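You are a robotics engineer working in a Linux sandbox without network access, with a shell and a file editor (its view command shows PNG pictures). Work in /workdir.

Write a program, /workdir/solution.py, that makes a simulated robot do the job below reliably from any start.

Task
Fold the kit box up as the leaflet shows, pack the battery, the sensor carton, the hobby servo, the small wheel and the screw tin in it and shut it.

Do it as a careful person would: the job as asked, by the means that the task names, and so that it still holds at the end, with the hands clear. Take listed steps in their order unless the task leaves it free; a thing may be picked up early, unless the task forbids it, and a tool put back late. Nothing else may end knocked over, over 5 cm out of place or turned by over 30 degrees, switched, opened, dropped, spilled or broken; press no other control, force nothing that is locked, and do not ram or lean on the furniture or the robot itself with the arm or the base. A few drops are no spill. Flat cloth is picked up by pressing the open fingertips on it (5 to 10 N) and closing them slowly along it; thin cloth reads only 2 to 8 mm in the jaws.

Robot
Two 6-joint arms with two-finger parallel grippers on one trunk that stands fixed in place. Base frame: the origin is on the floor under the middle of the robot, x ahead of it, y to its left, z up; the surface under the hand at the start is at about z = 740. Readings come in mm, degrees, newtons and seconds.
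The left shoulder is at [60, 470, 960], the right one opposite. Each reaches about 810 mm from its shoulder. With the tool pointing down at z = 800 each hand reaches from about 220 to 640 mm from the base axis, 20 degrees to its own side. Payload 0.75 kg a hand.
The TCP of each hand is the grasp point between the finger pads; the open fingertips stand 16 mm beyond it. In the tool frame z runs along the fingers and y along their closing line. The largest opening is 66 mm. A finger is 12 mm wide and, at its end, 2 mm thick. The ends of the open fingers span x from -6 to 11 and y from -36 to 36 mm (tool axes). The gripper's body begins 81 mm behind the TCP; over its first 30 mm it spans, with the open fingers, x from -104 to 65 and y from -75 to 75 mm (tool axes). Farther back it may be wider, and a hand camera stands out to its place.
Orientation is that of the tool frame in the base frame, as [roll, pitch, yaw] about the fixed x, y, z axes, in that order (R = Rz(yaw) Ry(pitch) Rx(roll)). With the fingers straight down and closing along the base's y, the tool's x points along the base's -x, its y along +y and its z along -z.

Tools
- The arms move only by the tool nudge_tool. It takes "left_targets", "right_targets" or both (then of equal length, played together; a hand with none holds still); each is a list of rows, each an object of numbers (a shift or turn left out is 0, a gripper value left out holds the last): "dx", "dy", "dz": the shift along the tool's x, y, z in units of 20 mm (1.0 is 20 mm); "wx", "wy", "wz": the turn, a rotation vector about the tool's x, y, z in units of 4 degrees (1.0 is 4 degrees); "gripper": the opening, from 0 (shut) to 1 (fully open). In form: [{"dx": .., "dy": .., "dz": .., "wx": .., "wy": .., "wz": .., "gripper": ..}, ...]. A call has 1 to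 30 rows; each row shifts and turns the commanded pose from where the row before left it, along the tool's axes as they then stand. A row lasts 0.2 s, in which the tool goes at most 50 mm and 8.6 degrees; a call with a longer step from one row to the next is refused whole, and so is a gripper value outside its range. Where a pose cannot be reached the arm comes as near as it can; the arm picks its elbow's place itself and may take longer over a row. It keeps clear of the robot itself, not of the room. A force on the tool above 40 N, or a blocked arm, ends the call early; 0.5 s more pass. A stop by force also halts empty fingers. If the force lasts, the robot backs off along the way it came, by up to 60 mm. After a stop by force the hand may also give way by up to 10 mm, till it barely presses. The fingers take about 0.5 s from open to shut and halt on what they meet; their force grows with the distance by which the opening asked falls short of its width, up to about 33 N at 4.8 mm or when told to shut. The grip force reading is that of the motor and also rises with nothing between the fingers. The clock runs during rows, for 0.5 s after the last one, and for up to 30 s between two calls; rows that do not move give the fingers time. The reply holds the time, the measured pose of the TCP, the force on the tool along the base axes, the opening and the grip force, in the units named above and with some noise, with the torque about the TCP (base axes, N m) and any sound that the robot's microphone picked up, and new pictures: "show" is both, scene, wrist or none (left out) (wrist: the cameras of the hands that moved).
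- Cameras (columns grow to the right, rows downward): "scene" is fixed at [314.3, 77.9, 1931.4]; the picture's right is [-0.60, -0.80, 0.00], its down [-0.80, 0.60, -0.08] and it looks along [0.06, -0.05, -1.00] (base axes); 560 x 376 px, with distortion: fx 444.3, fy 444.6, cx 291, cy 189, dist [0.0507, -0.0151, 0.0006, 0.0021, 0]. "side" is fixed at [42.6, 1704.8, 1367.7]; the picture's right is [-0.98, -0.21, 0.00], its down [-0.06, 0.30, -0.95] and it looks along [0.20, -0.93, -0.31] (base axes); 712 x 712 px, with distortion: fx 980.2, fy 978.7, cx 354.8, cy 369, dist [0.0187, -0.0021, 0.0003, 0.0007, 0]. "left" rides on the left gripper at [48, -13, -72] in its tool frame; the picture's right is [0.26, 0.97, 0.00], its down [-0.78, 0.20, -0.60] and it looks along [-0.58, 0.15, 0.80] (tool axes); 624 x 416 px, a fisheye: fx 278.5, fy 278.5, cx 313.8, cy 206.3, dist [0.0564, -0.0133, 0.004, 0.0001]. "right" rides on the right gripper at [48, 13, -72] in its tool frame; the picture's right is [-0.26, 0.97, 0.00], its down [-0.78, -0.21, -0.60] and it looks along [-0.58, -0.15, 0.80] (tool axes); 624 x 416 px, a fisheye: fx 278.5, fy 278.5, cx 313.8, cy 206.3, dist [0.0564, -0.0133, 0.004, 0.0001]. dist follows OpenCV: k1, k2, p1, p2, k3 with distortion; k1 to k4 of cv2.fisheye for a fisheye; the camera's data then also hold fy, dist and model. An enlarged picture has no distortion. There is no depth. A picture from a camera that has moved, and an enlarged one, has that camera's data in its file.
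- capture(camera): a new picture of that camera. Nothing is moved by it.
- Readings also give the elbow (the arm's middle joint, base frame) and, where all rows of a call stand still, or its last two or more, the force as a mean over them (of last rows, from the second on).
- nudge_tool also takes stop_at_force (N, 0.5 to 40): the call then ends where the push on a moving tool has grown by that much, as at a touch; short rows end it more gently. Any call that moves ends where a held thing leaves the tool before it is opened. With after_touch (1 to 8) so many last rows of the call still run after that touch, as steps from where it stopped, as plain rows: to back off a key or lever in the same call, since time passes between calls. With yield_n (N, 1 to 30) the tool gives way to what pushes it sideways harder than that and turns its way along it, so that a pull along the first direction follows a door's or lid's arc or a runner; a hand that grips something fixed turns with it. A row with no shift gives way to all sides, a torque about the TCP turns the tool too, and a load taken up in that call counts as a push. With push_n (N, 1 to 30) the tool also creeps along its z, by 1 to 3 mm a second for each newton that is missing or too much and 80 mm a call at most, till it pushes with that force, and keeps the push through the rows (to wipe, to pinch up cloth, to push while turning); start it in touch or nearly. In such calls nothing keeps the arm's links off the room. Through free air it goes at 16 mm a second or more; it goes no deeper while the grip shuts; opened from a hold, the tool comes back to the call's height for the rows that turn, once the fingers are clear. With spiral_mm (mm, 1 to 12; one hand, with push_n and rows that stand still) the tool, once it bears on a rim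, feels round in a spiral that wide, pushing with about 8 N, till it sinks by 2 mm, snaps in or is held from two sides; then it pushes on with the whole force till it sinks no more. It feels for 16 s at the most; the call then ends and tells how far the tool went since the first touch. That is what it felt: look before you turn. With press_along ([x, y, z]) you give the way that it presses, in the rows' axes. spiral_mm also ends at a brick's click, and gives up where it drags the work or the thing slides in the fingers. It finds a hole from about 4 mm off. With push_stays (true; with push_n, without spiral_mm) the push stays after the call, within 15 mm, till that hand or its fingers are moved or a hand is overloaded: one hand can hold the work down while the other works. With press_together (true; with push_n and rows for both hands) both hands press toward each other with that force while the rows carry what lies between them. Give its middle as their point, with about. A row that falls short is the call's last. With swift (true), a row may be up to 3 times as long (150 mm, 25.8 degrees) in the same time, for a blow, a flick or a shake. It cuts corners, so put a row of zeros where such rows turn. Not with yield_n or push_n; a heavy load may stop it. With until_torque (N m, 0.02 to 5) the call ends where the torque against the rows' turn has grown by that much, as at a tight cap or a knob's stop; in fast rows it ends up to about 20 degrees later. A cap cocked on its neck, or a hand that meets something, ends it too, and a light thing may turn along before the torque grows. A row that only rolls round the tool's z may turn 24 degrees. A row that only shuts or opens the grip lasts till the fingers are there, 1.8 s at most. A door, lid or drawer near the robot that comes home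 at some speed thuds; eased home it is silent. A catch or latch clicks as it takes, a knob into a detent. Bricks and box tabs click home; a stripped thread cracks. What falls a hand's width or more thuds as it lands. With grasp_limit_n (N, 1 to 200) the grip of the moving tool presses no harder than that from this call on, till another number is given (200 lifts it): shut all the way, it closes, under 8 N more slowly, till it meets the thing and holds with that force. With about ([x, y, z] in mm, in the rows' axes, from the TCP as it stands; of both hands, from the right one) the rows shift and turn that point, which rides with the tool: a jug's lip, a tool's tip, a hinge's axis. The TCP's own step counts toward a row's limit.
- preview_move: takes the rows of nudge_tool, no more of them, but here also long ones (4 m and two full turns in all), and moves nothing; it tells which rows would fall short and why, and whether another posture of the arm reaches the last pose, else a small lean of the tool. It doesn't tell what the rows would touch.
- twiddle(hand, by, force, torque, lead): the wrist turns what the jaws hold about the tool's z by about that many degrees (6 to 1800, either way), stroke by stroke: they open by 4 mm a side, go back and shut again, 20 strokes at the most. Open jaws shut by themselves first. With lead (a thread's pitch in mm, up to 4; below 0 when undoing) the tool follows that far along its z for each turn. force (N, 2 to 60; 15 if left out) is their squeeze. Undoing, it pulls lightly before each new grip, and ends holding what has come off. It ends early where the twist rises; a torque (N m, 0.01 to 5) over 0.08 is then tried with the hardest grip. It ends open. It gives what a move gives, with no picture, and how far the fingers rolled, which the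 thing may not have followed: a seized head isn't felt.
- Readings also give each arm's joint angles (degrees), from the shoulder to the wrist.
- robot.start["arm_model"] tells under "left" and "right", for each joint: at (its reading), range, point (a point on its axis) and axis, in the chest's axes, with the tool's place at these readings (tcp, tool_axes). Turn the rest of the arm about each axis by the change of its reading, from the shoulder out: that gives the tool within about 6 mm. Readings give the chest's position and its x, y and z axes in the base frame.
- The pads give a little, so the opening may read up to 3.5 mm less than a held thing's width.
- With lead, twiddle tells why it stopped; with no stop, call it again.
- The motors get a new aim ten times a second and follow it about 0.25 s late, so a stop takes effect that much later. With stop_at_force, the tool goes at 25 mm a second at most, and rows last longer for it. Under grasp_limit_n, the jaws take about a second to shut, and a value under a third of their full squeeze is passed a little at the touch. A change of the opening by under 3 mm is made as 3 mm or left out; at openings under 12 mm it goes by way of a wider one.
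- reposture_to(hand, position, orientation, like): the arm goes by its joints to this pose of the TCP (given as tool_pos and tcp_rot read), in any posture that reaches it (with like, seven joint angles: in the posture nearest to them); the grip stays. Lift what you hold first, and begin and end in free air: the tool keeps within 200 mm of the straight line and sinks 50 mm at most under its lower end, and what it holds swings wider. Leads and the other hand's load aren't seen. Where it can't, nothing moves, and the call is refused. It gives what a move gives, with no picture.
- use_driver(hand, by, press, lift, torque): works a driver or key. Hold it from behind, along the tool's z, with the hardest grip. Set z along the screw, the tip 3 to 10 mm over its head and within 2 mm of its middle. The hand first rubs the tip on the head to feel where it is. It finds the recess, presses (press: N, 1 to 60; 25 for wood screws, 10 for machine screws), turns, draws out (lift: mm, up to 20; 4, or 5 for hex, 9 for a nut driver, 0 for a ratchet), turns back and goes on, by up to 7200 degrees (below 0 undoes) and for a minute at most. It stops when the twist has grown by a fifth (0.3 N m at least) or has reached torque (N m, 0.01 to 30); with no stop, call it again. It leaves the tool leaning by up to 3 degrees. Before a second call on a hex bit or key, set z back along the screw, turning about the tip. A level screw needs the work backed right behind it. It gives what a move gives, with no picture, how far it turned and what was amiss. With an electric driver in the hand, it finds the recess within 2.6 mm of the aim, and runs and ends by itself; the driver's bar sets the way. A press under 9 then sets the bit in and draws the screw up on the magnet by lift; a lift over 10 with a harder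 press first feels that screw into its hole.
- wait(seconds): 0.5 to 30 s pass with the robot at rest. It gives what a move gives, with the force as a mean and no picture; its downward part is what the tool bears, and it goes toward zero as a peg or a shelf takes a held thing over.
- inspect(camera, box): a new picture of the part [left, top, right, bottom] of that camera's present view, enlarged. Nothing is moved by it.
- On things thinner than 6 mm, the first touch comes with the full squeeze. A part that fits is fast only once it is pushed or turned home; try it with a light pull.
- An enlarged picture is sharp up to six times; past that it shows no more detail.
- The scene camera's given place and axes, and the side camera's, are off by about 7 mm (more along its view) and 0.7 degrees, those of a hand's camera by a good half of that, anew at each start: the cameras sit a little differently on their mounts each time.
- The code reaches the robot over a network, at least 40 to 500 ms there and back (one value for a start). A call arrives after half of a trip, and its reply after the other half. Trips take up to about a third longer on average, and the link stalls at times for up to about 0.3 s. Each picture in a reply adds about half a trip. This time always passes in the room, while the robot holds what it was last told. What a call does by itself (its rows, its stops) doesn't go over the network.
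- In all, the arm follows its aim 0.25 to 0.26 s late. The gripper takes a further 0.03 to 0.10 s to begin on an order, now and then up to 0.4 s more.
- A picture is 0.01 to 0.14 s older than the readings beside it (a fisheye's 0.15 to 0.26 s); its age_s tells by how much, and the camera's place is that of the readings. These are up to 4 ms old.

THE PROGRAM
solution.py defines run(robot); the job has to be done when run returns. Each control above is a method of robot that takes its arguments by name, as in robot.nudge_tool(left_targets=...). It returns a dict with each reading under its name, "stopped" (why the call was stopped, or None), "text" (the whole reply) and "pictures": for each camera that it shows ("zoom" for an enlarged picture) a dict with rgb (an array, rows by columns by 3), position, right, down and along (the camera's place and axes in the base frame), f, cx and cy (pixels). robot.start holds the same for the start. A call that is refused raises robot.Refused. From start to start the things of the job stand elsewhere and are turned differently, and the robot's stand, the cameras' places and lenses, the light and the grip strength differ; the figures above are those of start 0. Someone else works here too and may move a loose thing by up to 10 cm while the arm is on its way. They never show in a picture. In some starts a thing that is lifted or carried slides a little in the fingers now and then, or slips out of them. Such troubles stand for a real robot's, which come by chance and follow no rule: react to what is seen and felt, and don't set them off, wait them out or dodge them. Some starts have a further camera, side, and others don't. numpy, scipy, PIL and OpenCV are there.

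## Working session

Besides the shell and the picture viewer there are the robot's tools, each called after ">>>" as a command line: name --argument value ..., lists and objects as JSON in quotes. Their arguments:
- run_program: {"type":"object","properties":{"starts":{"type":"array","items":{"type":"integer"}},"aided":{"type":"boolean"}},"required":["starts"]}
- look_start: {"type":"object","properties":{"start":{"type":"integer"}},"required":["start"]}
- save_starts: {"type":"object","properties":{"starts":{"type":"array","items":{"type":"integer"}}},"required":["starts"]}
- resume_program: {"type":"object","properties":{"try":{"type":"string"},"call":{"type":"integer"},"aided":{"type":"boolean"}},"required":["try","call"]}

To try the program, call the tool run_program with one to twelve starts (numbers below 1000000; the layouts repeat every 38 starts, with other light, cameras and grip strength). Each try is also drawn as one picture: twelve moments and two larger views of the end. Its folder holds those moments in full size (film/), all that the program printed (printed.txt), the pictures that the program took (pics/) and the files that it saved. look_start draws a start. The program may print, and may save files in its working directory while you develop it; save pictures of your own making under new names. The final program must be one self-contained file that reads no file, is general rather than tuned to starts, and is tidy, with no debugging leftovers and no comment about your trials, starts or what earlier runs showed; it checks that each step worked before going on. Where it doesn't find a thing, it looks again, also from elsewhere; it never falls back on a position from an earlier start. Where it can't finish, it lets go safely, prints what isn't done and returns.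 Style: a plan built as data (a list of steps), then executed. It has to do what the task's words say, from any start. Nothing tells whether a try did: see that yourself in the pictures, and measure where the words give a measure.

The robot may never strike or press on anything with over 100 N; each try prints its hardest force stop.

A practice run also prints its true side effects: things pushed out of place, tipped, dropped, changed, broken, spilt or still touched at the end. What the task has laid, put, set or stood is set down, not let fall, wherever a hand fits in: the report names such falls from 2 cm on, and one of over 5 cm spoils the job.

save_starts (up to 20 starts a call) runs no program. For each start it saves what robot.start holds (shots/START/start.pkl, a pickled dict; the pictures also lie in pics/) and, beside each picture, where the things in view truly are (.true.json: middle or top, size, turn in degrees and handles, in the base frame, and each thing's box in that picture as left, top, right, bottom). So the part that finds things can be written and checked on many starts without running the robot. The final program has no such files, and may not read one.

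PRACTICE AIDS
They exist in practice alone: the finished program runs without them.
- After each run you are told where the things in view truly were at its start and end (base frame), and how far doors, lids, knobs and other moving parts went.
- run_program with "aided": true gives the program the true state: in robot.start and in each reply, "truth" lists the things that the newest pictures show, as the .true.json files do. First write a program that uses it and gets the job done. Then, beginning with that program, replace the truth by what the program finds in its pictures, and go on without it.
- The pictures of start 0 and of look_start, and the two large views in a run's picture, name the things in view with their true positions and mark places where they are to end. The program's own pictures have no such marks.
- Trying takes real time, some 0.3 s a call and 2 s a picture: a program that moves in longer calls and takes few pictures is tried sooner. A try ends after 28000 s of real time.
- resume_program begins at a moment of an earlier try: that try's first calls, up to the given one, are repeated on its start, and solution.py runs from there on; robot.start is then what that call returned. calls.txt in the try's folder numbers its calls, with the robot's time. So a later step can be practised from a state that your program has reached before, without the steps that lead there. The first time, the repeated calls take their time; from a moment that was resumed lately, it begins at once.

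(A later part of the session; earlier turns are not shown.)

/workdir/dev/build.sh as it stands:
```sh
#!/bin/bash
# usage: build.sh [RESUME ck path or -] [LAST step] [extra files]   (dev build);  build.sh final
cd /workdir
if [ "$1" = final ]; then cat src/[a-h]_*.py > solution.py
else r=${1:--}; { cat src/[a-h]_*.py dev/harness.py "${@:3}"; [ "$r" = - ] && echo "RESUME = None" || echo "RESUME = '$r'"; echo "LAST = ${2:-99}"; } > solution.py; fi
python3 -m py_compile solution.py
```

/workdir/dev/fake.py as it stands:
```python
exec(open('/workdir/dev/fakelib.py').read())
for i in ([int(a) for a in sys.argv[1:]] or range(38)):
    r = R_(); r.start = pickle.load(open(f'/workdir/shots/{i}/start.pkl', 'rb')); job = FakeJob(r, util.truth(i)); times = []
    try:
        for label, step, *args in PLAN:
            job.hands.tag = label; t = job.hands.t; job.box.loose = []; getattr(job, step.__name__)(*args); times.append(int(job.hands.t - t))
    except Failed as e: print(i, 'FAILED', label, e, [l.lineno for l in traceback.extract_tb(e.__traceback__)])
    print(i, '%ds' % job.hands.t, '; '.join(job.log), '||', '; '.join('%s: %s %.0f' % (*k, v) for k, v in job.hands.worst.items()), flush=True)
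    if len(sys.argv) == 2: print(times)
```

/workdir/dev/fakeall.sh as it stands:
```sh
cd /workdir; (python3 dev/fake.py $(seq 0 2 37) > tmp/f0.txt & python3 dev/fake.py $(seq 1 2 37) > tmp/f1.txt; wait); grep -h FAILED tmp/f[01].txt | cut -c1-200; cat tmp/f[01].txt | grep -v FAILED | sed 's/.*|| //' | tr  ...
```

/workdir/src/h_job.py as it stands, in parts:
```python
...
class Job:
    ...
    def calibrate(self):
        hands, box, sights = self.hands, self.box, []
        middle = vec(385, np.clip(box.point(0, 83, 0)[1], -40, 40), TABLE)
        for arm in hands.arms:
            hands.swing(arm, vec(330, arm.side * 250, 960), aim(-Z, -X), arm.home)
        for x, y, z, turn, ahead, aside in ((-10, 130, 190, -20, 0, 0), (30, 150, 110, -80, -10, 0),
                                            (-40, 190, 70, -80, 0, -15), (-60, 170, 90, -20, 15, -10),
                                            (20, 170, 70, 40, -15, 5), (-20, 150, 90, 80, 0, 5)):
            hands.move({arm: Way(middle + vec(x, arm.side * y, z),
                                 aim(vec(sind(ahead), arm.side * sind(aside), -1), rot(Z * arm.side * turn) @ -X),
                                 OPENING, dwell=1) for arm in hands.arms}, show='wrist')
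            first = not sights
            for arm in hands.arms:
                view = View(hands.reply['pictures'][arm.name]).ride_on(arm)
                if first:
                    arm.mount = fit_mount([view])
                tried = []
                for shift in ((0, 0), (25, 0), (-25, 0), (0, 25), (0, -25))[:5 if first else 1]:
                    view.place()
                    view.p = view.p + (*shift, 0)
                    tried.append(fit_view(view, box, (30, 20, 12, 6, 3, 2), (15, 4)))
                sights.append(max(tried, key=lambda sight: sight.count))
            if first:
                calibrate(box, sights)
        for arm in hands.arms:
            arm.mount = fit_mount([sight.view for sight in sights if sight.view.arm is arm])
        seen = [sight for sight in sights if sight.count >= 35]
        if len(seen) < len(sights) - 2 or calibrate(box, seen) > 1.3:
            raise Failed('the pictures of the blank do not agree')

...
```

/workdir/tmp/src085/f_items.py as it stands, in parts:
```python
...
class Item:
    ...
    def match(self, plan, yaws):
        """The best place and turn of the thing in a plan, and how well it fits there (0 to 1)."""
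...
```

```bash
cd /workdir; sed -i 's/calibrate(box, seen) > 1.3/calibrate(box, seen) > 1.8/' src/h_job.py; python3 - <<'EOF'
import re,glob,collections
S=collections.defaultdict(list)
for f in sorted(glob.glob('/workdir/runs/085_*/out.txt')):
    for l in open(f):
        m=re.match(r'\d+  sight (.*?) (True|False) \[.*?\] ([\d. -]+?) (in)? ?\[',l)
        if m: S[m[1],m[4]].append(m[3].strip())
for k,v in sorted(S.items(),key=str): print(k,sorted(v)[:14])
EOF
cat src/f_items.py; cat src/g_paths.py
```

```text
('battery', 'in') ['0.87', '0.88', '0.88', '0.89', '0.89', '0.89', '0.89', '0.89', '0.89', '0.90', '0.90']
('battery', None) ['0.69', '0.84', '0.84', '0.85', '0.85', '0.85', '0.85', '0.86', '0.86', '0.86', '0.87', '0.87', '0.88', '0.88']
('hobby servo', 'in') ['0.82', '0.85', '0.86', '0.87', '0.87', '0.88', '0.88', '0.88', '0.88', '0.88', '0.90']
('hobby servo', None) ['0.74', '0.83', '0.84', '0.84', '0.85', '0.85', '0.86', '0.86', '0.86', '0.86', '0.87', '0.87', '0.87', '0.87']
('screw tin', 'in') ['0.18 0.96', '0.18 0.96', '0.19 0.96', '0.20 0.96', '0.20 0.96', '0.21 0.96', '0.29 0.96', '0.30 0.95', '0.35 0.95', '0.37 0.96', '0.39 0.96']
('screw tin', None) ['0.85 0.93', '0.89 0.97', '0.93 0.97', '0.94 0.96', '0.94 0.97', '0.94 0.97', '0.94 0.97', '0.94 0.97', '0.94 0.97', '0.94 0.97', '0.94 0.97', '0.94 0.97', '0.94 0.97', '0.94 0.97']
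('sensor carton', 'in') ['0.85', '0.86', '0.87', '0.88', '0.88', '0.89', '0.89', '0.89', '0.90', '0.90', '0.91']
('sensor carton', None) ['0.01', '0.01', '0.85', '0.85', '0.86', '0.86', '0.90', '0.91', '0.91', '0.92', '0.92', '0.93', '0.93', '0.93']
('small wheel', 'in') ['0.74', '0.76', '0.79', '0.81', '0.82', '0.82', '0.83', '0.83', '0.84', '0.85', '0.85']
('small wheel', None) ['0.66', '0.78', '0.82', '0.84', '0.85', '0.87', '0.87', '0.87', '0.88', '0.89', '0.89', '0.89', '0.89', '0.89']


# ---------------------------------------------------------------- the things to pack

TOP = ((-150, -700), (900, 750))               # corners of the region in which things are looked for
THICK = 20.0                                   # how high the things stand
GRIP_HEIGHT = 4.5                              # of the fingertips over the table as they take a thing
# log(red / green) and log(blue / green), less those of the table
HUES = {'table': (0, 0), 'grey': (.23, -.27), 'green': (-.5, -.68), 'red': (1.05, -.5), 'yellow': (.36, -1.05),
        'blue': (-.08, .33)}


class Plan:
    """A picture laid flat on a level, as maps of how much each cell has of each colour."""

    def __init__(self, view, low, high, cell, height):
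        self.low, self.cell = vec(*low), cell
        xs, ys = (np.arange(a, b, cell) for a, b in zip(low, high))
        self.grid = np.stack(np.broadcast_arrays(xs[:, None], ys[None], TABLE + height), -1)
        uv = view.project(self.grid)
        seen = view.inside(uv) & (unit(self.grid - view.p) @ view.R[:, 2] > .3)
        log = np.log(view.sample(view.rgb, uv) + 6)
        hue = log[..., ::2] - log[..., 1:2] - view.table_hue
        near = np.exp(-np.linalg.norm(hue[..., None, :] - np.array(list(HUES.values())), axis=-1) / .06)
        self.maps = dict(zip(HUES, np.moveaxis(near / near.sum(-1, keepdims=True) * seen[..., None], -1, 0)))
        table, size = self.maps['table'], (int(160 / cell),) * 2
        level = (cv2.blur(log[..., 1] * table, size) + .01 * view.table_level) / (cv2.blur(table, size) + .01)
        bright = np.clip((log[..., 1] - level + .5) / .4, 0, 1)
        self.maps['white'], self.maps['black'] = self.maps['grey'] * bright, self.maps['grey'] * (1 - bright)
        wide, close = (cv2.blur(log[..., 1], (1 + 2 * int(r / cell),) * 2) for r in (12, 2))
        ink = np.clip((wide - close) / .2, 0, 1)
        self.maps['ink'], self.maps['paper'] = self.maps['grey'] * ink, self.maps['grey'] * (1 - ink)
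        self.maps['table'] = table * np.clip((log[..., 1] - level + 1.5) / .4, 0, 1)

    def of(self, colours):
        return sum(self.maps[c] for c in colours.split()).astype(np.float32)


class Item:
    """A thing to pack. The fingers close along its y.

    marks: what shows from above, as colours with discs (radius) or oblongs (x of the middle, half sizes)."""

    def __init__(self, name, size, width, slot, marks, period=180, grasp=0., sure=.5):
        self.name, self.width, self.marks, self.slot = name, width, marks, slot
        self.period, self.grasp, self.sure = period, grasp, sure
        self.corners = (lattice((-.5, .5), (-.5, .5), (0,)) * (*size, 0) if period
                        else np.array([rot(Z * a) @ X * size[0] / 2 for a in range(0, 360, 30)]))
        self.radius = np.linalg.norm(self.corners, axis=1).max()
        self.opening = min(OPENING, width + 22)
        self.at, self.score = None, 0.
        self.on_card = self                    # how it looks inside the box

    def grip_point(self):
        return vec(*self.at[:2], TABLE + GRIP_HEIGHT) + rot(Z * self.at[2]) @ X * self.grasp

    def top_point(self):
        return vec(*self.grip_point()[:2], TABLE + THICK)

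    def top(self):
        return self.corners @ rot(Z * self.at[2]).T + (*self.at[:2], TABLE + THICK)

    def stencils(self, yaw, cell):
        """For each mark, the weight of each cell around the thing's middle."""
        s = np.arange(-int((self.radius + 8) / cell), int((self.radius + 8) / cell) + 1) * cell
        x, y = np.moveaxis(np.stack(np.meshgrid(s, s, indexing='ij'), -1) @ rot(Z * yaw)[:2, :2], -1, 0)
        taken = np.zeros(x.shape)
        for colours, shapes in self.marks:
            depth = np.max([r[0] - np.hypot(x, y) if len(r) == 1 else np.minimum(r[1] - abs(x - r[0]), r[2] - abs(y))
                            for r in shapes], 0)
            part = np.clip(depth / cell + .5, 0, 1) * (1 - taken)
            taken += part
            yield colours, (part / part.sum()).astype(np.float32)

    def match(self, plan, yaws):
        """The best place and turn of the thing in a plan, and how well it fits there (0 to 1)."""
        best = (-1,)
        for yaw in yaws if self.period else [0.]:
            fits = [cv2.filter2D(plan.of(colours), -1, stencil, borderType=cv2.BORDER_CONSTANT)
                    for colours, stencil in self.stencils(yaw, plan.cell)]
            score = np.prod(np.maximum(fits, 1e-4), 0) ** (1 / len(fits))
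            i = np.unravel_index(score.argmax(), score.shape)
            best = max(best, (score[i], *plan.grid[i][:2], yaw))
        return vec(*best[1:]), best[0]

    def find(self, view, low, high):
        """Looks for the thing between two corners, first coarsely."""
        at, _ = self.match(Plan(view, low, high, 3., 16), np.arange(0, self.period, 20.))
        plan = Plan(view, at[:2] - 60, at[:2] + 60, 1., 16)
        at, _ = self.match(plan, np.arange(0, self.period, 8.))
        return self.match(plan, at[2] + np.arange(-6, 7, 1.5))


def make_items():
    """Slots: away from the robot, toward its left, and whether the fingers close across the box."""
    ground = 'table white'
    battery = Item('battery', (70, 37), 36, (-30, 0, False),
                   [('green white', [(0, 28, 12)]), ('green', [(0, 33.5, 17.5)]), (ground, [(0, 39, 23)])])
    carton = Item('sensor carton', (60, 44), 44, (36, 46, True),
                  [('red white', [(0, 26, 16)]), ('red', [(0, 30.5, 22.5)]), (ground, [(0, 36, 28)])])
    servo = Item('hobby servo', (44, 50), 40, (-37, 52, True),
                 [('blue white', [(-8, 11, 16)]), ('blue', [(-4, 18.5, 20.5), (6, 2, 27)]), (ground, [(-4, 24, 27)])],
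                 period=360, grasp=-10)
    wheel = Item('small wheel', (54, 54), 54, (33, -44, True),
                 [('yellow', [(18.5,)]), ('black', [(27,)]), (ground, [(33,)])], period=0)
    tin = Item('screw tin', (48, 48), 47, (-36, -52, True),
               [('grey', [(15,)]), ('white', [(23.5,)]), ('table', [(30,)])], period=0, sure=.8)
    tin.on_card = Item('lettering', (48, 48), 47, None,
                       [('ink', [(0, 12, 3.5)]), ('paper', [(18, 3, 4), (-18, 3, 4)]), ('paper', [(20,)])], sure=.89)
    return [battery, carton, servo, wheel, tin]


def find_stand(view):
    """The corners of the leaflet's stand, a white board that leans back at 60 degrees; none if it does not show."""
    def board(up, across, yaw):
        return np.c_[up * cosd(60), across, up * sind(60)] @ rot(Z * yaw).T

    def contrast(places, yaw, inset):
        rim = [np.r_[lattice((d,), np.linspace(-200, 200, 14)), lattice(np.linspace(20, 200, 7), (d - 210, 210 - d))]
               for d in (inset, -inset)]
        inner, outer = (view.project(places[:, None] + board(*points.T, yaw)) for points in rim)
        step = np.log((view.sample(view.red, inner) + 9) / (view.sample(view.red, outer) + 9))
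        return (np.clip(step, -.1, .4) / .4 * view.inside(inner) * view.inside(outer)).mean(1)

    foot, yaw = vec(660, 50, TABLE), 0
    for cell, nx, ny, turns in ((14, 14, 25, np.arange(-28, 29, 4)), (3, 6, 6, np.arange(-5, 5.1, 1))):
        places = foot + cell * lattice(range(-nx, nx + 1), range(-ny, ny + 1), (0,))
        scores = np.array([contrast(places, yaw + turn, cell + 1) for turn in turns])
        i, j = np.unravel_index(scores.argmax(), scores.shape)
        foot, yaw = places[j], yaw + turns[i]
    corners = np.r_[board(*lattice((0, 306), (-210, 210)).T, yaw), lattice((195,), (-210, 210), (3,)) @ rot(Z * yaw).T]
    return foot + corners if scores.max() > .3 else None


def find_bin(yellow):
    """The upper corners of the parts bin, from the cells of TOP that show its yellow; none if it does not show."""
    _, labels, stats, _ = cv2.connectedComponentsWithStats(np.uint8(yellow))
    if len(stats) < 2 or stats[1:, 4].max() < 25:
        return None
    cells = np.argwhere(labels == 1 + stats[1:, 4].argmax()) * 10. + TOP[0]
    return np.vstack([np.c_[cells, np.zeros(len(cells))] + d for d in lattice((-5, 100), (-5, 5), (TABLE + 128,))])


# ---------------------------------------------------------------- paths that fold card
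# A crease keeps about 0.6 of the angle at which it was held, so each is bent well past its goal.

LID = LID_END - END - WALL
HIGH = 55.0                                    # height of the folded walls
KEEPS = .6


def polar(r, angle):
    return r * vec(cosd(angle), sind(angle))


def lean(box, toward, angle, camera):
    """Tool axes of a hand that leans toward one side of the box with its camera on another."""
    return box.R @ aim(-Z * cosd(angle) - vec(*toward, 0) * sind(angle), vec(*camera, 0))


def finger_reach(R, sign, toward, height=None):
    """How far a finger stands out from its tip's inner edge in a direction: at the tip, or at a height over it."""
    edges = np.array([(x, sign * y, 0) for x in (4.9, -4.9) for y in (0, 2.5)]) @ R.T
    if height is not None:
        slopes = np.array([(x, sign * y, -1) for x in (.21, -.35) for y in (.09, .42)]) @ R.T
        edges = edges + slopes * ((height - edges[:, 2]) / slopes[:, 2])[:, None]
    return (edges @ toward).max()


def touching(p, R, force=0, **options):
    """The way at which the lowest corner of the shut fingertips lies on a level face at p."""
    return Way(p + R[:, 0] * 4.85 * np.clip(R[2, 0] / .2, -1, 1), R, 0, -Z * force, **options)


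def moment(length, angle, rest=0):
    """What a crease of this length takes to bend, N mm."""
    return length * max(1.05, .67 + .0065 * angle) * np.clip((angle - rest) / (10 + .7 * rest), 0, 1)


class Cut:
    """The upright plane across a crease that lies on the table; u points outward, the fingers close along it."""

    def __init__(self, box, at, out, camera, pitch=0):
        self.origin, self.u, self.camera = box.point(*at, 0), box.R @ vec(*out, 0), box.R @ vec(*camera, 0)
        self.upright = aim(-Z * cosd(pitch) - self.camera * sind(pitch), self.camera)
        self.corner = 4.85 * np.tan(np.radians(pitch))

    def v(self, u, z):
        return self.u * u + Z * z

    def R(self, tilt):
        return rot(np.cross(Z, self.u) * tilt) @ self.upright

    def way(self, u, z, tilt, half, push=(0, 0), **options):
        """The hand leans outward by tilt; the point (u, z) lies outward of the fingertips' middle by half."""
        R = self.R(tilt)
        p = self.origin + self.v(u - half * cosd(tilt), z + half * sind(tilt)) - R[:, 2] * self.corner
        return Way(p, R, push=self.v(*push), **options)

    def over(self, u, z=105, back=20):
        """A way from which the hand looks along the crease."""
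        return Way(self.origin + self.v(u, z) + self.camera * back, self.upright)

    def finger(self, arm, side):
        """Where the outer (1) or the inner (-1) fingertip is, as (u, z)."""
        p, R = arm.pose()
        p = p + R[:, 1] * np.sign(R[:, 1] @ self.u) * side * arm.width / 2 + R[:, 2] * self.corner - self.origin
        return vec(p @ self.u, p[2])

    def bent(self, arm):
        """The angle of a panel that lies against the outer finger."""
        u, z = self.finger(arm, 1) + (1.5, -CARD / 2)
        return np.degrees(np.arctan2(z, u) + np.arcsin(CARD / 2 / np.hypot(u, z)))


def pinch_ways(cut, width, rest, turn, landed=8.5):
    """One fingertip pins the card inside the crease, the other grips the panel's cut edge and swings it up."""
    inside, rise, wide = 8.5, width * sind(rest), min(OPENING, width + 15)

    def at(z, tilt, opening, force=0, pull=0, **options):
        return cut.way(-inside, z + 2.5 * sind(max(tilt, 0)), -tilt, -opening / 2, (-pull, -force), **options)

    def span(tilt):
        return landed * cosd(tilt) + np.sqrt(width ** 2 - (rise + landed * sind(tilt)) ** 2)

    land = [at(12 + rise, -2, wide, grip=wide), at(5, -2, wide, step=4), at(CARD, -2, wide, 24, step=1)]
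    swing = [at(CARD, -2, span(0), 29, 4, grip=span(0) - 13, step=3, dwell=4), at(CARD, 4, span(4) - 1, 29, 4, step=4),
             at(CARD, turn, span(turn) - 3, 27, 6, step=7, dwell=5), at(CARD, turn, span(turn) - 3, 12, 3, dwell=1),
             at(CARD + 2, turn * .8, wide, grip=wide, step=5), at(10, turn / 2, wide, step=8), at(45, 0, wide)]
    return land, swing


def bend_ways(cut, width, length, rest, most, press, drag):
    """The outer finger pushes a raised panel over by its edge, then by its face; and the way back.

    It also drags along the crease, by a share of its push, lest the box turn about the hand that pins it."""
    def way(q, push=(0, 0), **options):
        way = cut.way(*q, 4, OPENING / 2, push, **options)
        way.push += cut.camera * drag * min(0, push[0])
        return way

    def at(angle, depth, share=1., down=0., extra=0., **options):
        under, M = vec(0, CARD / 2) + polar(CARD / 2, angle - 90), moment(length, angle, rest)
        if angle <= 90:
            inward = max(M / width, np.interp(angle, (35, 60), (6, 0)))
            q = under + polar(width, angle) - (0, depth)
            push = vec(-inward, max(0, M / width - inward * sind(angle)) * cosd(angle) - down)
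        else:
            q = under + polar(width - depth, angle)
            push = (polar(1, angle + 90) - polar(min(.5, (angle - 90) / 100), angle)) * M / (width - depth)
        return way(q, push * share + polar(extra, angle + 90), **options)

    depth = min(14, width * sind(rest) - 1)
    u, z = polar(width, min(rest, 90)) - (0, depth)
    bend = [way((u + 7, z + depth + 15), grip=OPENING), way((u + 7, z + 3), step=10), way((u + 6, z), step=3),
            at(rest, depth, step=2.5, dwell=1)]
    for angle in np.linspace(rest, most, int((most - rest) / 7) + 2)[1:]:
        bend.append(at(angle, np.interp(angle, (55, 90), (depth, 14)),
                       down=np.interp(angle, (45, 65), (0, 4 * (depth < 13))), step=8))
    if press:
        bend.append(at(most + 1, 14, extra=press, step=.25))
    end = KEEPS * most
    back = [at(angle, 14, .8 * (angle - end) / (most - end), step=12) for angle in np.linspace(most, end, 7)[1:]]
    u = max(0, width * cosd(end)) + 10
    return bend, back + [way((u, width - 14), step=10), way((u, width + 25))]


def square_ways(cut):
    """The outer finger nudges a wall that leans outward upright."""
    def at(u, z, force=0, **options):
        return cut.way(u, z, 4, OPENING / 2, (-force, 0), **options)
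    return [at(18, 72, grip=OPENING), at(18, 38, step=12), at(-2, 38, 3, step=4, dwell=4), at(10, 38, step=4),
            at(12, 75)]


def ear_ways(box, side, end, rest, most=148, r=44., height=14.):
    """One finger sweeps a side wall's ear inward, low down; and the way back."""
    R = Cut(box, (0, 0), (side, 0), (0, end), 20).R(6)
    sign = np.sign(R[:, 1] @ box.R[:, 0] * side)

    def finger(p, opening, **options):
        return Way(p - R[:, 1] * sign * opening / 2, R, opening, **options)

    def at(angle, opening, share, off=0., **options):
        ahead = box.R @ vec(-side * cosd(angle), -end * sind(angle), 0)
        reach = max(finger_reach(R, sign, ahead), finger_reach(R, sign, ahead, 50 - height))
        p = box.point(side * (SIDE - r * sind(angle)), end * (EAR + r * cosd(angle)), height)
        push = ahead * share * moment(47, angle + 45) / r
        return finger(p - ahead * (reach + CARD / 2 + off), opening, push=push, **options)

    outside = box.point(side * (SIDE + 54), end * (EAR + np.interp(rest, (-62, -45), (2, 30))), height)
    bend = [finger(outside + Z * 65, OPENING), finger(outside, OPENING),
            finger(box.point(side * (SIDE + 25), end * (EAR + 34), height), OPENING, step=10)]
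    bend += [at(a, np.interp(a, (10, 70), (OPENING, 30)), 1, step=9) for a in np.linspace(0, most, 14)]
    last = KEEPS * most - 5
    back = [at(a, 30, .9 * (a - last) / (most - last), step=14) for a in np.linspace(most, last, 5)[1:]]
    clear = at(last, 30, 0, 8)
    return bend, back + [clear, Way(clear.p + Z * 60, R)]


def inner_point(front, over, r, off=0.):
    """A point on the inner wall's outer face, r from its crease; over: the sum of the two upper creases."""
    return (vec(0, CARD / 2) + polar(WALL, front) + polar(6.7, front + over / 2) + polar(r, front + over)
            + polar(CARD / 2 + off, front + over - 90))


def raise_ways(cut, rise):
    """The outer finger pushes front wall and inner wall up together by the raised far edge."""
    def at(u, z, push=(0, 0), tilt=4, **options):
        return cut.way(u, z, tilt, OPENING / 2, push, **options)

    length, depth = 109., min(12, rise - .5)
    ways = [at(length + 8, rise + 35, grip=OPENING), at(length + 8, rise - depth + 3, step=10),
            at(length + 7, rise - depth, step=3), at(length, rise - depth, (-6, 0), step=2.5, dwell=2)]
    for angle in np.linspace(np.degrees(rise / length), 60, 8)[1:]:
        inward = np.interp(angle, (20, 50), (6, 3))
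        push = -inward, (2 - inward * sind(angle)) / cosd(angle) - 2 * (angle > 35)
        q = polar(length, angle) - (0, np.interp(angle, (35, 60), (depth, 12)))
        ways.append(at(*q, push, step=5 if angle < 15 else 8))
    for front, over, tilt in ((70, 10, 6), (85, 15, 10), (88, 25, 14), (88, 40, 18)):
        past = front + over > 90
        r = 50 - 14 * past
        q = inner_point(front, over, r) - (0, 14 * (not past))
        ways.append(at(*q, polar(230 / (r + 6 + WALL * cosd(over)), front + over + 90), tilt, step=10))
    ways[-1].dwell = 8
    return ways + [at(10, 85, tilt=10, step=14), at(50, 85, step=14), at(80, 80, step=14), at(80, 130)]


def roll_ways(cut, front, over, r=38.):
    """The inner finger rolls the inner wall over the ears while the outer one backs the front wall."""
    def at(front, over, tilt, force, opening=None, off=0., **options):
        angle = front + over
        q = inner_point(front, over, r, off) if angle > 90 else inner_point(front, over, 50.1, off) - (0, 50.1 - r)
        q = q + (2.3, -1) if angle < 155 else q
        opening = opening or (2 - q[0]) / cosd(tilt)
        return cut.way(*q, tilt, -opening / 2, polar(force, angle + 90), grip=opening, **options)

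    def behind(front, force=0, off=0., **options):
        q = polar(38, front) + polar(CARD / 2 + off, front - 90) + (0, CARD / 2)
        return cut.way(*q, 45, OPENING / 2, polar(force, front + 90), grip=OPENING, **options)

    if over < 55:
        first = at(front, over, 24, 0, OPENING, 9)
        ways = [Way(first.p + Z * 40, first.R, OPENING), first, at(front, over, 24, 1, OPENING, step=4)]
        ways += [at(a, b, 24, force, opening, step=step, dwell=2 * (b in (55, 92))) for a, b, force, opening, step in (
            (68, over + 8, 2.5, OPENING, 10), (82, 35, 3.5, OPENING, 10), (88, 55, 6, OPENING, 8),
            (88, 75, 8, OPENING, 7), (88, 92, 10, 60, 7), (89, 110, 10, None, 5)) if a >= front and b > over]
    else:
        first = behind(front, 0, 6, step=10)
        ways = [Way(first.p + cut.v(45, 45), first.R, OPENING), first, behind(65, 3, step=5), behind(78, 5, step=5),
                behind(88, 6, step=5, dwell=2), at(89, 92, 30, 3, step=7), at(89, 110, 22, 5, step=5)]
    return ways + [at(90, 135, 16, 8, step=5, dwell=2), at(90, 155, 8, 4, step=5), at(90, 170, 0, 0, step=4, dwell=1)]


def clamp_way(cut, tilt, z, lift=0):
    """The fingers shut on the double wall; leaning outward, they draw the inner wall up."""
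    return cut.way(-3.3, z, tilt, 0, (0, lift), grip=0, step=4, dwell=5)


def lid_point(back, lid, r, off=0.):
    """A point (y, z) on the lid's middle plane, r from its crease and off toward its inner side."""
    return vec(END, CARD / 2) + polar(WALL, back) + polar(r, back + lid) + polar(off, back + lid + 90)


def lid_angle(height, eye, flap):
    """The lid's angle at which the eye (y, z) sees the flap's edge at a height over the front wall's foot."""
    lids = np.arange(85, 44, -1.)
    y, z = np.array([lid_point(90, lid, LID) + polar(43.4, 90 + lid + flap) - eye for lid in lids]).T
    return np.interp(height, eye[1] - z * (END + eye[0]) / y, lids)


def loosen_ways(box, near, most=56):
    """The lid is lifted by its flap and put back, after which its edge stands clear of the table."""
    cut = Cut(box, (0, 0), (0, 1), (near, 0))

    def at(angle, **options):
        q = lid_point(angle / 2, angle / 2, LID) + polar(22, 90 + angle / 4)
        return cut.way(*q, -angle / 4, 0, **options)

    grasp = [Way(at(0).p + Z * 60, at(0).R, 54), at(0, step=10), at(0, grip=0, dwell=6)]
    lift = [at(angle, step=14) for angle in np.linspace(0, most, 6)[1:]]
    free = at(most * KEEPS, grip=60, dwell=2)
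    return grasp, lift, [at(most * KEEPS, step=14), free, Way(free.p + box.R @ vec(0, 10, 70), at(0).R, step=14)]


def lid_way(box, near, back, lid, r, opening=0, push=(0, 0), off=0., **options):
    """The leading fingertip lies on the lid r from its crease; or, while the lid overhangs, its flank on the edge."""
    R = Cut(box, (0, 0), (0, 1), (near, 0)).R(30)
    rear = np.sign(R[:, 1] @ box.R[:, 1])
    ahead = box.R @ vec(0, *polar(1, max(back + lid, 85) + 90))
    if back + lid > 85 or opening:
        p = box.point(0, *lid_point(back, lid, r, -CARD / 2)) - ahead * (finger_reach(R, -rear, ahead) + off)
    else:
        p = box.point(0, *lid_point(back, lid, LID + 1, -CARD / 2)) - Z * (LID - r)
        p = p - ahead * (finger_reach(R, -rear, ahead, LID - r) + off)
    if lid > 60:
        opening = min(opening, (END + 2.5 - box.local(p)[1]) / cosd(30))
    return Way(p + R[:, 1] * rear * opening / 2, R, opening, box.R @ vec(0, *push), **options)


def lift_ways(at, rest):
    """The shut fingers push the lid up by its edge, on the widest arc, so that the back wall rises first; and back."""
    r = LID - min(25, lid_point(*rest, LID)[1] - 9)
    first = at(*rest, r, off=32)
    up = [Way(first.p + Z * 90, first.R, 0), first, at(*rest, r, off=16, step=6),
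          at(*rest, r, 0, (-3, 0), off=5, step=3, dwell=2)]
    for angle in np.linspace(sum(rest), 90, 13)[1:]:
        push = np.interp(angle, (30, 60), (-3, -1.5)), np.interp(angle, (10, 30), (.7, 0))
        up.append(at(angle * .85, angle * .15, r, 0, push, max(0, 6 - angle / 4), step=8 if angle < 20 else 16))
    up += [at(back, lid, r, 0, polar(1.5, back + lid + 90), step=12)
           for back, lid in ((86, 16), (90, 26), (90, 40), (90, 55))]
    return up, [at(75, 45, r, step=16), at(60, 35, r, step=16), at(60, 35, r, off=65)]


def lower_ways(at, rest):
    """One finger pushes the standing lid over, low down, till the other backs the back wall; and a little farther."""
    first = at(*rest, 45, OPENING, off=25 + max(0, LID * cosd(sum(rest))))
    over = [Way(first.p + Z * 150, first.R, OPENING), first, at(*rest, 45, OPENING, (-1, 0), step=10),
            at(90, max(32, rest[1]), 45, OPENING, (-4.5, 0), step=6, dwell=3)]
    down = [at(90, lid, r, OPENING, polar(3.8, 180 + lid) - (1, 0), step=4)
            for lid, r in ((45, 52), (57, 56), (65, 57))]
    return over + down[:2], down[2]


def tuck_ways(cut, flap, lid, r=30., opening=43.):
    """The outer finger bends the flap in under the half-shut lid; the inner one, on the lid, then takes both down."""
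    def at(lid, flap, force=0., down=0., off=0., **options):
        angle = 90 + lid + flap
        y, z = lid_point(90, lid, LID) + polar(r, angle) + polar(CARD / 2 + off, angle - 90)
        return cut.way(-y, z, 31, opening / 2, (-force, -down), grip=opening, **options)

    near = [at(lid, flap, off=30), at(lid, flap, step=6)]
    near.insert(0, Way(near[0].p + cut.v(30, 0), near[0].R, opening, dwell=1))
    bend = [at(lid, flap + t * (106 - flap), 2 + 8 * t, step=4, dwell=4 * (t == 1)) for t in (.25, .5, .75, 1)]
    return near, bend + [at(a, min(106, 183 - a), 10, 2, step=5, dwell=2 * (a == 81)) for a in (73, 77, 81)]


def press_way(cut, lid, tilt=-5, force=0., opening=56., **options):
    """The inner fingertip lies on the lid near its front edge."""
    y, z = lid_point(90, lid, LID - 38, -CARD / 2)
    return cut.way(-y, z, tilt, -opening / 2, (0, -force), grip=opening, **options)


def rake_ways(p, to, R):
    """The shut fingertips press on the top of a thing; and draw it along, the hand coming upright as it goes."""
    along, upright = unit(to - p), aim(-Z, R[:, 0])
    turn = rotvec(upright @ R.T)
    land = [touching(p + along * 20 + Z * 45, R), touching(p + Z * 20, R, step=10), touching(p + Z * 6, R, step=6),
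            touching(p, R, 9, step=1.5, dwell=1)]
    drag = [touching(p + (to - p) * t - Z / 2, rot(turn * t) @ R, 9, step=10) for t in (.04, .35, .7, 1)]
    for way in drag:
        way.push = way.push + 4 * along
    return land, drag + [touching(to + Z * 3, upright, step=1), touching(to + Z * 45, upright, step=12)]
```

```bash
cd /workdir; export OMP_NUM_THREADS=1; dev/build.sh; bash dev/fakeall.sh 2>&1 | tail -15; dev/build.sh final; awk 'length>120' solution.py | wc -l; python3 -m pyflakes solution.py 2>&1 | head; wc solution.py
```

```text
     37 fold down the inner wall: gap 10
      1 fold down the inner wall: gap 11
     38 fold up the far side: gap 13
     38 fold up the far wing: gap 14
moves 68
0
python3.13: No module named pyflakes
  2217  15035 111524 solution.py
```

>>> run_program --starts '[200,201,202,203,204,205,206,207,208,209,210,217]' --aided false

```text
start 200: the program ran to its end; ended at 988 s after 278 calls; force stops 1, the hardest at 59 N; side effects: none; picture: runs/086_start200/film.png
truly, at the start (base frame, mm): kit box middle [367.0, 125.0, 741.0], turned -168.0 degrees; battery middle [425.0, 408.0, 749.0], turned -116.0 degrees; kit box inside top [367.0, 124.0, 743.0], turned -168.0 degrees; sensor carton middle [520.0, 355.0, 750.0], turned -51.0 degrees; hobby servo middle [290.0, 399.0, 750.0], turned -78.0 degrees; small wheel middle [289.0, -426.0, 750.0], turned 121.0 degrees; screw tin middle [299.0, -337.0, 750.0], turned -102.0 degrees; kit box back wall middle [392.0, 5.0, 741.0], turned to -0.0 degrees (shut 90.0, open 0.0); kit box right back ear middle [277.0, -19.0, 741.0], turned to 0.0 degrees (shut 90.0, open 0.0); kit box lid middle [416.0, -111.0, 741.0], turned to 0.0 degrees (shut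 90.0, open 0.0); kit box right lid wing middle [311.0, -136.0, 741.0], turned to 0.0 degrees (shut 90.0, open 0.0); kit box right side middle [251.0, 101.0, 741.0], turned to 0.0 degrees (shut 90.0, open 0.0); kit box front wall middle [342.0, 246.0, 741.0], turned to -0.0 degrees (shut 90.0, open 0.0); kit box left back ear middle [508.0, 29.0, 741.0], turned to 0.0 degrees (shut 90.0, open 0.0); kit box wall top middle [336.0, 275.0, 741.0], turned to -0.0 degrees (shut 90.0, open 0.0); kit box left lid wing middle [523.0, -92.0, 741.0], turned to 0.0 degrees (shut 90.0, open 0.0)
truly, at the end (base frame, mm): kit box middle [403.0, 23.0, 741.0], turned 179.0 degrees; battery middle [375.0, 19.0, 752.0], turned 179.0 degrees; kit box inside top [403.0, 22.0, 743.0], turned 179.0 degrees; sensor carton middle [441.0, 66.0, 753.0], turned -91.0 degrees; hobby servo middle [367.0, 69.0, 753.0], turned 180.0 degrees; kit box wall top middle [404.0, 117.0, 795.0], turned to 81.4 degrees (shut 90.0, open 0.0); kit box front wall middle [404.0, 120.0, 768.0], turned to 89.5 degrees (shut 90.0, open 0.0); kit box inner wall middle [404.0, 113.0, 769.0], turned to 97.7 degrees (shut 90.0, open 0.0); kit box lid flap middle [404.0, 108.0, 766.0], turned to 85.5 degrees (shut 90.0, open 0.0); kit box right front ear middle [342.0, 117.0, 768.0], turned to 89.6 degrees (shut 90.0, open 0.0); kit box left front ear middle [466.0, 116.0, 767.0], turned to 89.6 degrees (shut 90.0, open 0.0); kit box lid middle [403.0, 16.0, 791.0], turned to 94.3 degrees (shut 90.0, open 0.0); kit box right side middle [312.0, 24.0, 768.0], turned to 91.0 degrees (shut 90.0, open 0.0); kit box right lid wing middle [317.0, 20.0, 770.0], turned to 94.1 degrees (shut 90.0, open 0.0); kit box left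 lid wing middle [487.0, 18.0, 770.0], turned to 98.1 degrees (shut 90.0, open 0.0); kit box left side middle [494.0, 22.0, 768.0], turned to 91.2 degrees (shut 90.0, open 0.0)
truly, parts that move: kit box back wall turns from 90 (shut) to 0 (open) degrees: -0 at the start, -0.2 to 90.5 on the way, 87.8 at the end; kit box right back ear turns from 90 (shut) to 0 (open) degrees: 0 at the start, -70.1 to 158.3 on the way, 89.7 at the end; kit box lid turns from 90 (shut) to 0 (open) degrees: 0 at the start, -0.3 to 94.3 on the way, 94.3 at the end; kit box right lid wing turns from 90 (shut) to 0 (open) degrees: 0 at the start, 0 to 160 on the way, 94.1 at the end; kit box right side turns from 90 (shut) to 0 (open) degrees: 0 at the start, 0 to 158.4 on the way, 91 at the end; kit box front wall turns from 90 (shut) to 0 (open) degrees: -0 at the start, -0.2 to 90.5 on the way, 89.5 at the end; kit box left back ear turns from 90 (shut) to 0 (open) degrees: 0 at the start, -77.5 to 155 on the way, 89.5 at the end; kit box wall top turns from 90 (shut) to 0 (open) degrees: -0 at the start, -0.5 to 94.7 on the way, 81.4 at the end
Trouble trying to make room around the blank: stopped in row 10 (right hand): the force on the tool passed its limit at 59 N (the readings are from after the stop); the commanded pose is now the measured one
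Trouble trying to pack the hobby servo: the hobby servo is not properly in the fingers
The box is folded, packed and shut.

start 201: the program ran to its end; ended at 1128 s after 293 calls; force stops 0; side effects: none; picture: runs/086_start201/film.png
truly, at the start (base frame, mm): kit box middle [385.0, 176.0, 741.0], turned 178.0 degrees; battery middle [512.0, 483.0, 749.0], turned 173.0 degrees; kit box inside top [385.0, 174.0, 743.0], turned 178.0 degrees; sensor carton middle [362.0, 506.0, 750.0], turned 83.0 degrees; hobby servo middle [224.0, 496.0, 750.0], turned 60.0 degrees; small wheel middle [270.0, -242.0, 750.0], turned 129.0 degrees; screw tin middle [439.0, -257.0, 750.0], turned 158.0 degrees; kit box right back ear middle [263.0, 57.0, 741.0], turned to 0.0 degrees (shut 90.0, open 0.0); kit box back wall middle [381.0, 53.0, 741.0], turned to -0.0 degrees (shut 90.0, open 0.0); kit box right lid wing middle [269.0, -65.0, 741.0], turned to 0.0 degrees (shut 90.0, open 0.0); kit box right side middle [267.0, 180.0, 741.0], turned to 0.0 degrees (shut 90.0, open 0.0); kit box lid middle [377.0, -65.0, 741.0], turned to 0.0 degrees (shut 90.0, open 0.0); kit box inner wall middle [391.0, 358.0, 741.0], turned to -0.0 degrees (shut 90.0, open 0.0); kit box wall top middle [390.0, 329.0, 741.0], turned to -0.0 degrees (shut 90.0, open 0.0); kit box front wall middle [389.0, 299.0, 741.0], turned to -0.0 degrees (shut 90.0, open 0.0); kit box right front ear middle [271.0, 302.0, 741.0], turned to -0.0 degrees (shut 90.0, open 0.0)
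truly, at the end (base frame, mm): kit box middle [409.0, 38.0, 741.0], turned 178.0 degrees; battery middle [377.0, 35.0, 752.0], turned 177.0 degrees; kit box inside top [409.0, 36.0, 743.0], turned 178.0 degrees; sensor carton middle [447.0, 79.0, 753.0], turned -92.0 degrees; hobby servo middle [374.0, 87.0, 753.0], turned -2.0 degrees; small wheel middle [438.0, -14.0, 753.0], turned 167.0 degrees; screw tin middle [369.0, -21.0, 753.0], turned 172.0 degrees; kit box wall top middle [413.0, 131.0, 795.0], turned to 85.7 degrees (shut 90.0, open 0.0); kit box front wall middle [413.0, 135.0, 768.0], turned to 89.5 degrees (shut 90.0, open 0.0); kit box inner wall middle [413.0, 128.0, 769.0], turned to 93.5 degrees (shut 90.0, open 0.0); kit box lid flap middle [413.0, 123.0, 772.0], turned to 87.4 degrees (shut 90.0, open 0.0); kit box right front ear middle [351.0, 134.0, 768.0], turned to 89.6 degrees (shut 90.0, open 0.0); kit box left front ear middle [475.0, 129.0, 767.0], turned to 89.6 degrees (shut 90.0, open 0.0); kit box lid middle [409.0, 31.0, 794.0], turned to 92.3 degrees (shut 90.0, open 0.0); kit box right lid wing middle [325.0, 38.0, 774.0], turned to 98.2 degrees (shut 90.0, open 0.0); kit box left lid wing middle [494.0, 31.0, 774.0], turned to 96.1 degrees (shut 90.0, open 0.0)
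truly, parts that move: kit box right back ear turns from 90 (shut) to 0 (open) degrees: 0 at the start, -72.5 to 156.5 on the way, 90.5 at the end; kit box back wall turns from 90 (shut) to 0 (open) degrees: -0 at the start, -0.6 to 90.5 on the way, 87.7 at the end; kit box right lid wing turns from 90 (shut) to 0 (open) degrees: 0 at the start, 0 to 166 on the way, 98.2 at the end; kit box right side turns from 90 (shut) to 0 (open) degrees: 0 at the start, 0 to 159.1 on the way, 90.2 at the end; kit box lid turns from 90 (shut) to 0 (open) degrees: 0 at the start, -2.7 to 92.3 on the way, 92.3 at the end; kit box inner wall turns from 90 (shut) to 0 (open) degrees: -0 at the start, -0 to 110.1 on the way, 93.5 at the end; kit box wall top turns from 90 (shut) to 0 (open) degrees: -0 at the start, -0.2 to 96.1 on the way, 85.7 at the end; kit box front wall turns from 90 (shut) to 0 (open) degrees: -0 at the start, -0.1 to 90.5 on the way, 89.5 at the end
The box is folded, packed and shut.

start 202: the program ran to its end; ended at 1144 s after 322 calls; force stops 1, the hardest at 40 N; side effects: none; picture: runs/086_start202/film.png
truly, at the start (base frame, mm): kit box middle [378.0, 51.0, 741.0], turned 166.0 degrees; battery middle [474.0, 415.0, 749.0], turned -39.0 degrees; kit box inside top [378.0, 50.0, 743.0], turned 166.0 degrees; sensor carton middle [383.0, 354.0, 750.0], turned -129.0 degrees; hobby servo middle [237.0, 262.0, 750.0], turned -115.0 degrees; small wheel middle [294.0, -408.0, 750.0], turned -84.0 degrees; screw tin middle [537.0, -495.0, 750.0], turned -31.0 degrees; kit box wall top middle [415.0, 200.0, 741.0], turned to -0.0 degrees (shut 90.0, open 0.0); kit box front wall middle [408.0, 171.0, 741.0], turned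 to -0.0 degrees (shut 90.0, open 0.0); kit box inner wall middle [423.0, 229.0, 741.0], turned to -0.0 degrees (shut 90.0, open 0.0); kit box right front ear middle [294.0, 199.0, 741.0], turned to -0.0 degrees (shut 90.0, open 0.0); kit box right side middle [264.0, 80.0, 741.0], turned to 0.0 degrees (shut 90.0, open 0.0); kit box left front ear middle [523.0, 142.0, 741.0], turned to -0.0 degrees (shut 90.0, open 0.0); kit box right lid wing middle [214.0, -160.0, 741.0], turned to 0.0 degrees (shut 90.0, open 0.0); kit box right back ear middle [234.0, -39.0, 741.0], turned to 0.0 degrees (shut 90.0, open 0.0); kit box left side middle [493.0, 23.0, 741.0], turned to 0.0 degrees (shut 90.0, open 0.0)
truly, at the end (base frame, mm): kit box middle [399.0, 20.0, 741.0], turned 179.0 degrees; battery middle [366.0, 17.0, 752.0], turned 179.0 degrees; kit box inside top [399.0, 18.0, 743.0], turned 179.0 degrees; sensor carton middle [434.0, 63.0, 753.0], turned 89.0 degrees; hobby servo middle [360.0, 68.0, 753.0], turned 180.0 degrees; small wheel middle [430.0, -32.0, 753.0], turned -9.0 degrees; screw tin middle [362.0, -39.0, 753.0], turned 61.0 degrees; kit box wall top middle [400.0, 114.0, 795.0], turned to 82.4 degrees (shut 90.0, open 0.0); kit box front wall middle [400.0, 117.0, 768.0], turned to 89.5 degrees (shut 90.0, open 0.0); kit box inner wall middle [400.0, 110.0, 769.0], turned to 96.7 degrees (shut 90.0, open 0.0); kit box lid flap middle [400.0, 105.0, 767.0], turned to 85.8 degrees (shut 90.0, open 0.0); kit box right front ear middle [339.0, 114.0, 767.0], turned to 89.6 degrees (shut 90.0, open 0.0); kit box left front ear middle [462.0, 113.0, 767.0], turned to 89.6 degrees (shut 90.0, open 0.0); kit box lid middle [399.0, 13.0, 792.0], turned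 to 94.0 degrees (shut 90.0, open 0.0); kit box right lid wing middle [315.0, 17.0, 771.0], turned to 100.4 degrees (shut 90.0, open 0.0); kit box left lid wing middle [481.0, 15.0, 771.0], turned to 102.0 degrees (shut 90.0, open 0.0)
truly, parts that move: kit box wall top turns from 90 (shut) to 0 (open) degrees: -0 at the start, -1 to 95.4 on the way, 82.4 at the end; kit box front wall turns from 90 (shut) to 0 (open) degrees: -0 at the start, -0.1 to 90.5 on the way, 89.5 at the end; kit box inner wall turns from 90 (shut) to 0 (open) degrees: -0 at the start, -0 to 100.3 on the way, 96.7 at the end; kit box right front ear turns from 90 (shut) to 0 (open) degrees: -0 at the start, -72.6 to 154.2 on the way, 89.6 at the end; kit box right side turns from 90 (shut) to 0 (open) degrees: 0 at the start, 0 to 159.2 on the way, 91.2 at the end; kit box left front ear turns from 90 (shut) to 0 (open) degrees: -0 at the start, -75 to 150.3 on the way, 89.6 at the end; kit box right lid wing turns from 90 (shut) to 0 (open) degrees: 0 at the start, 0 to 170.2 on the way, 100.4 at the end; kit box right back ear turns from 90 (shut) to 0 (open) degrees: 0 at the start, -72.5 to 158.1 on the way, 89.5 at the end
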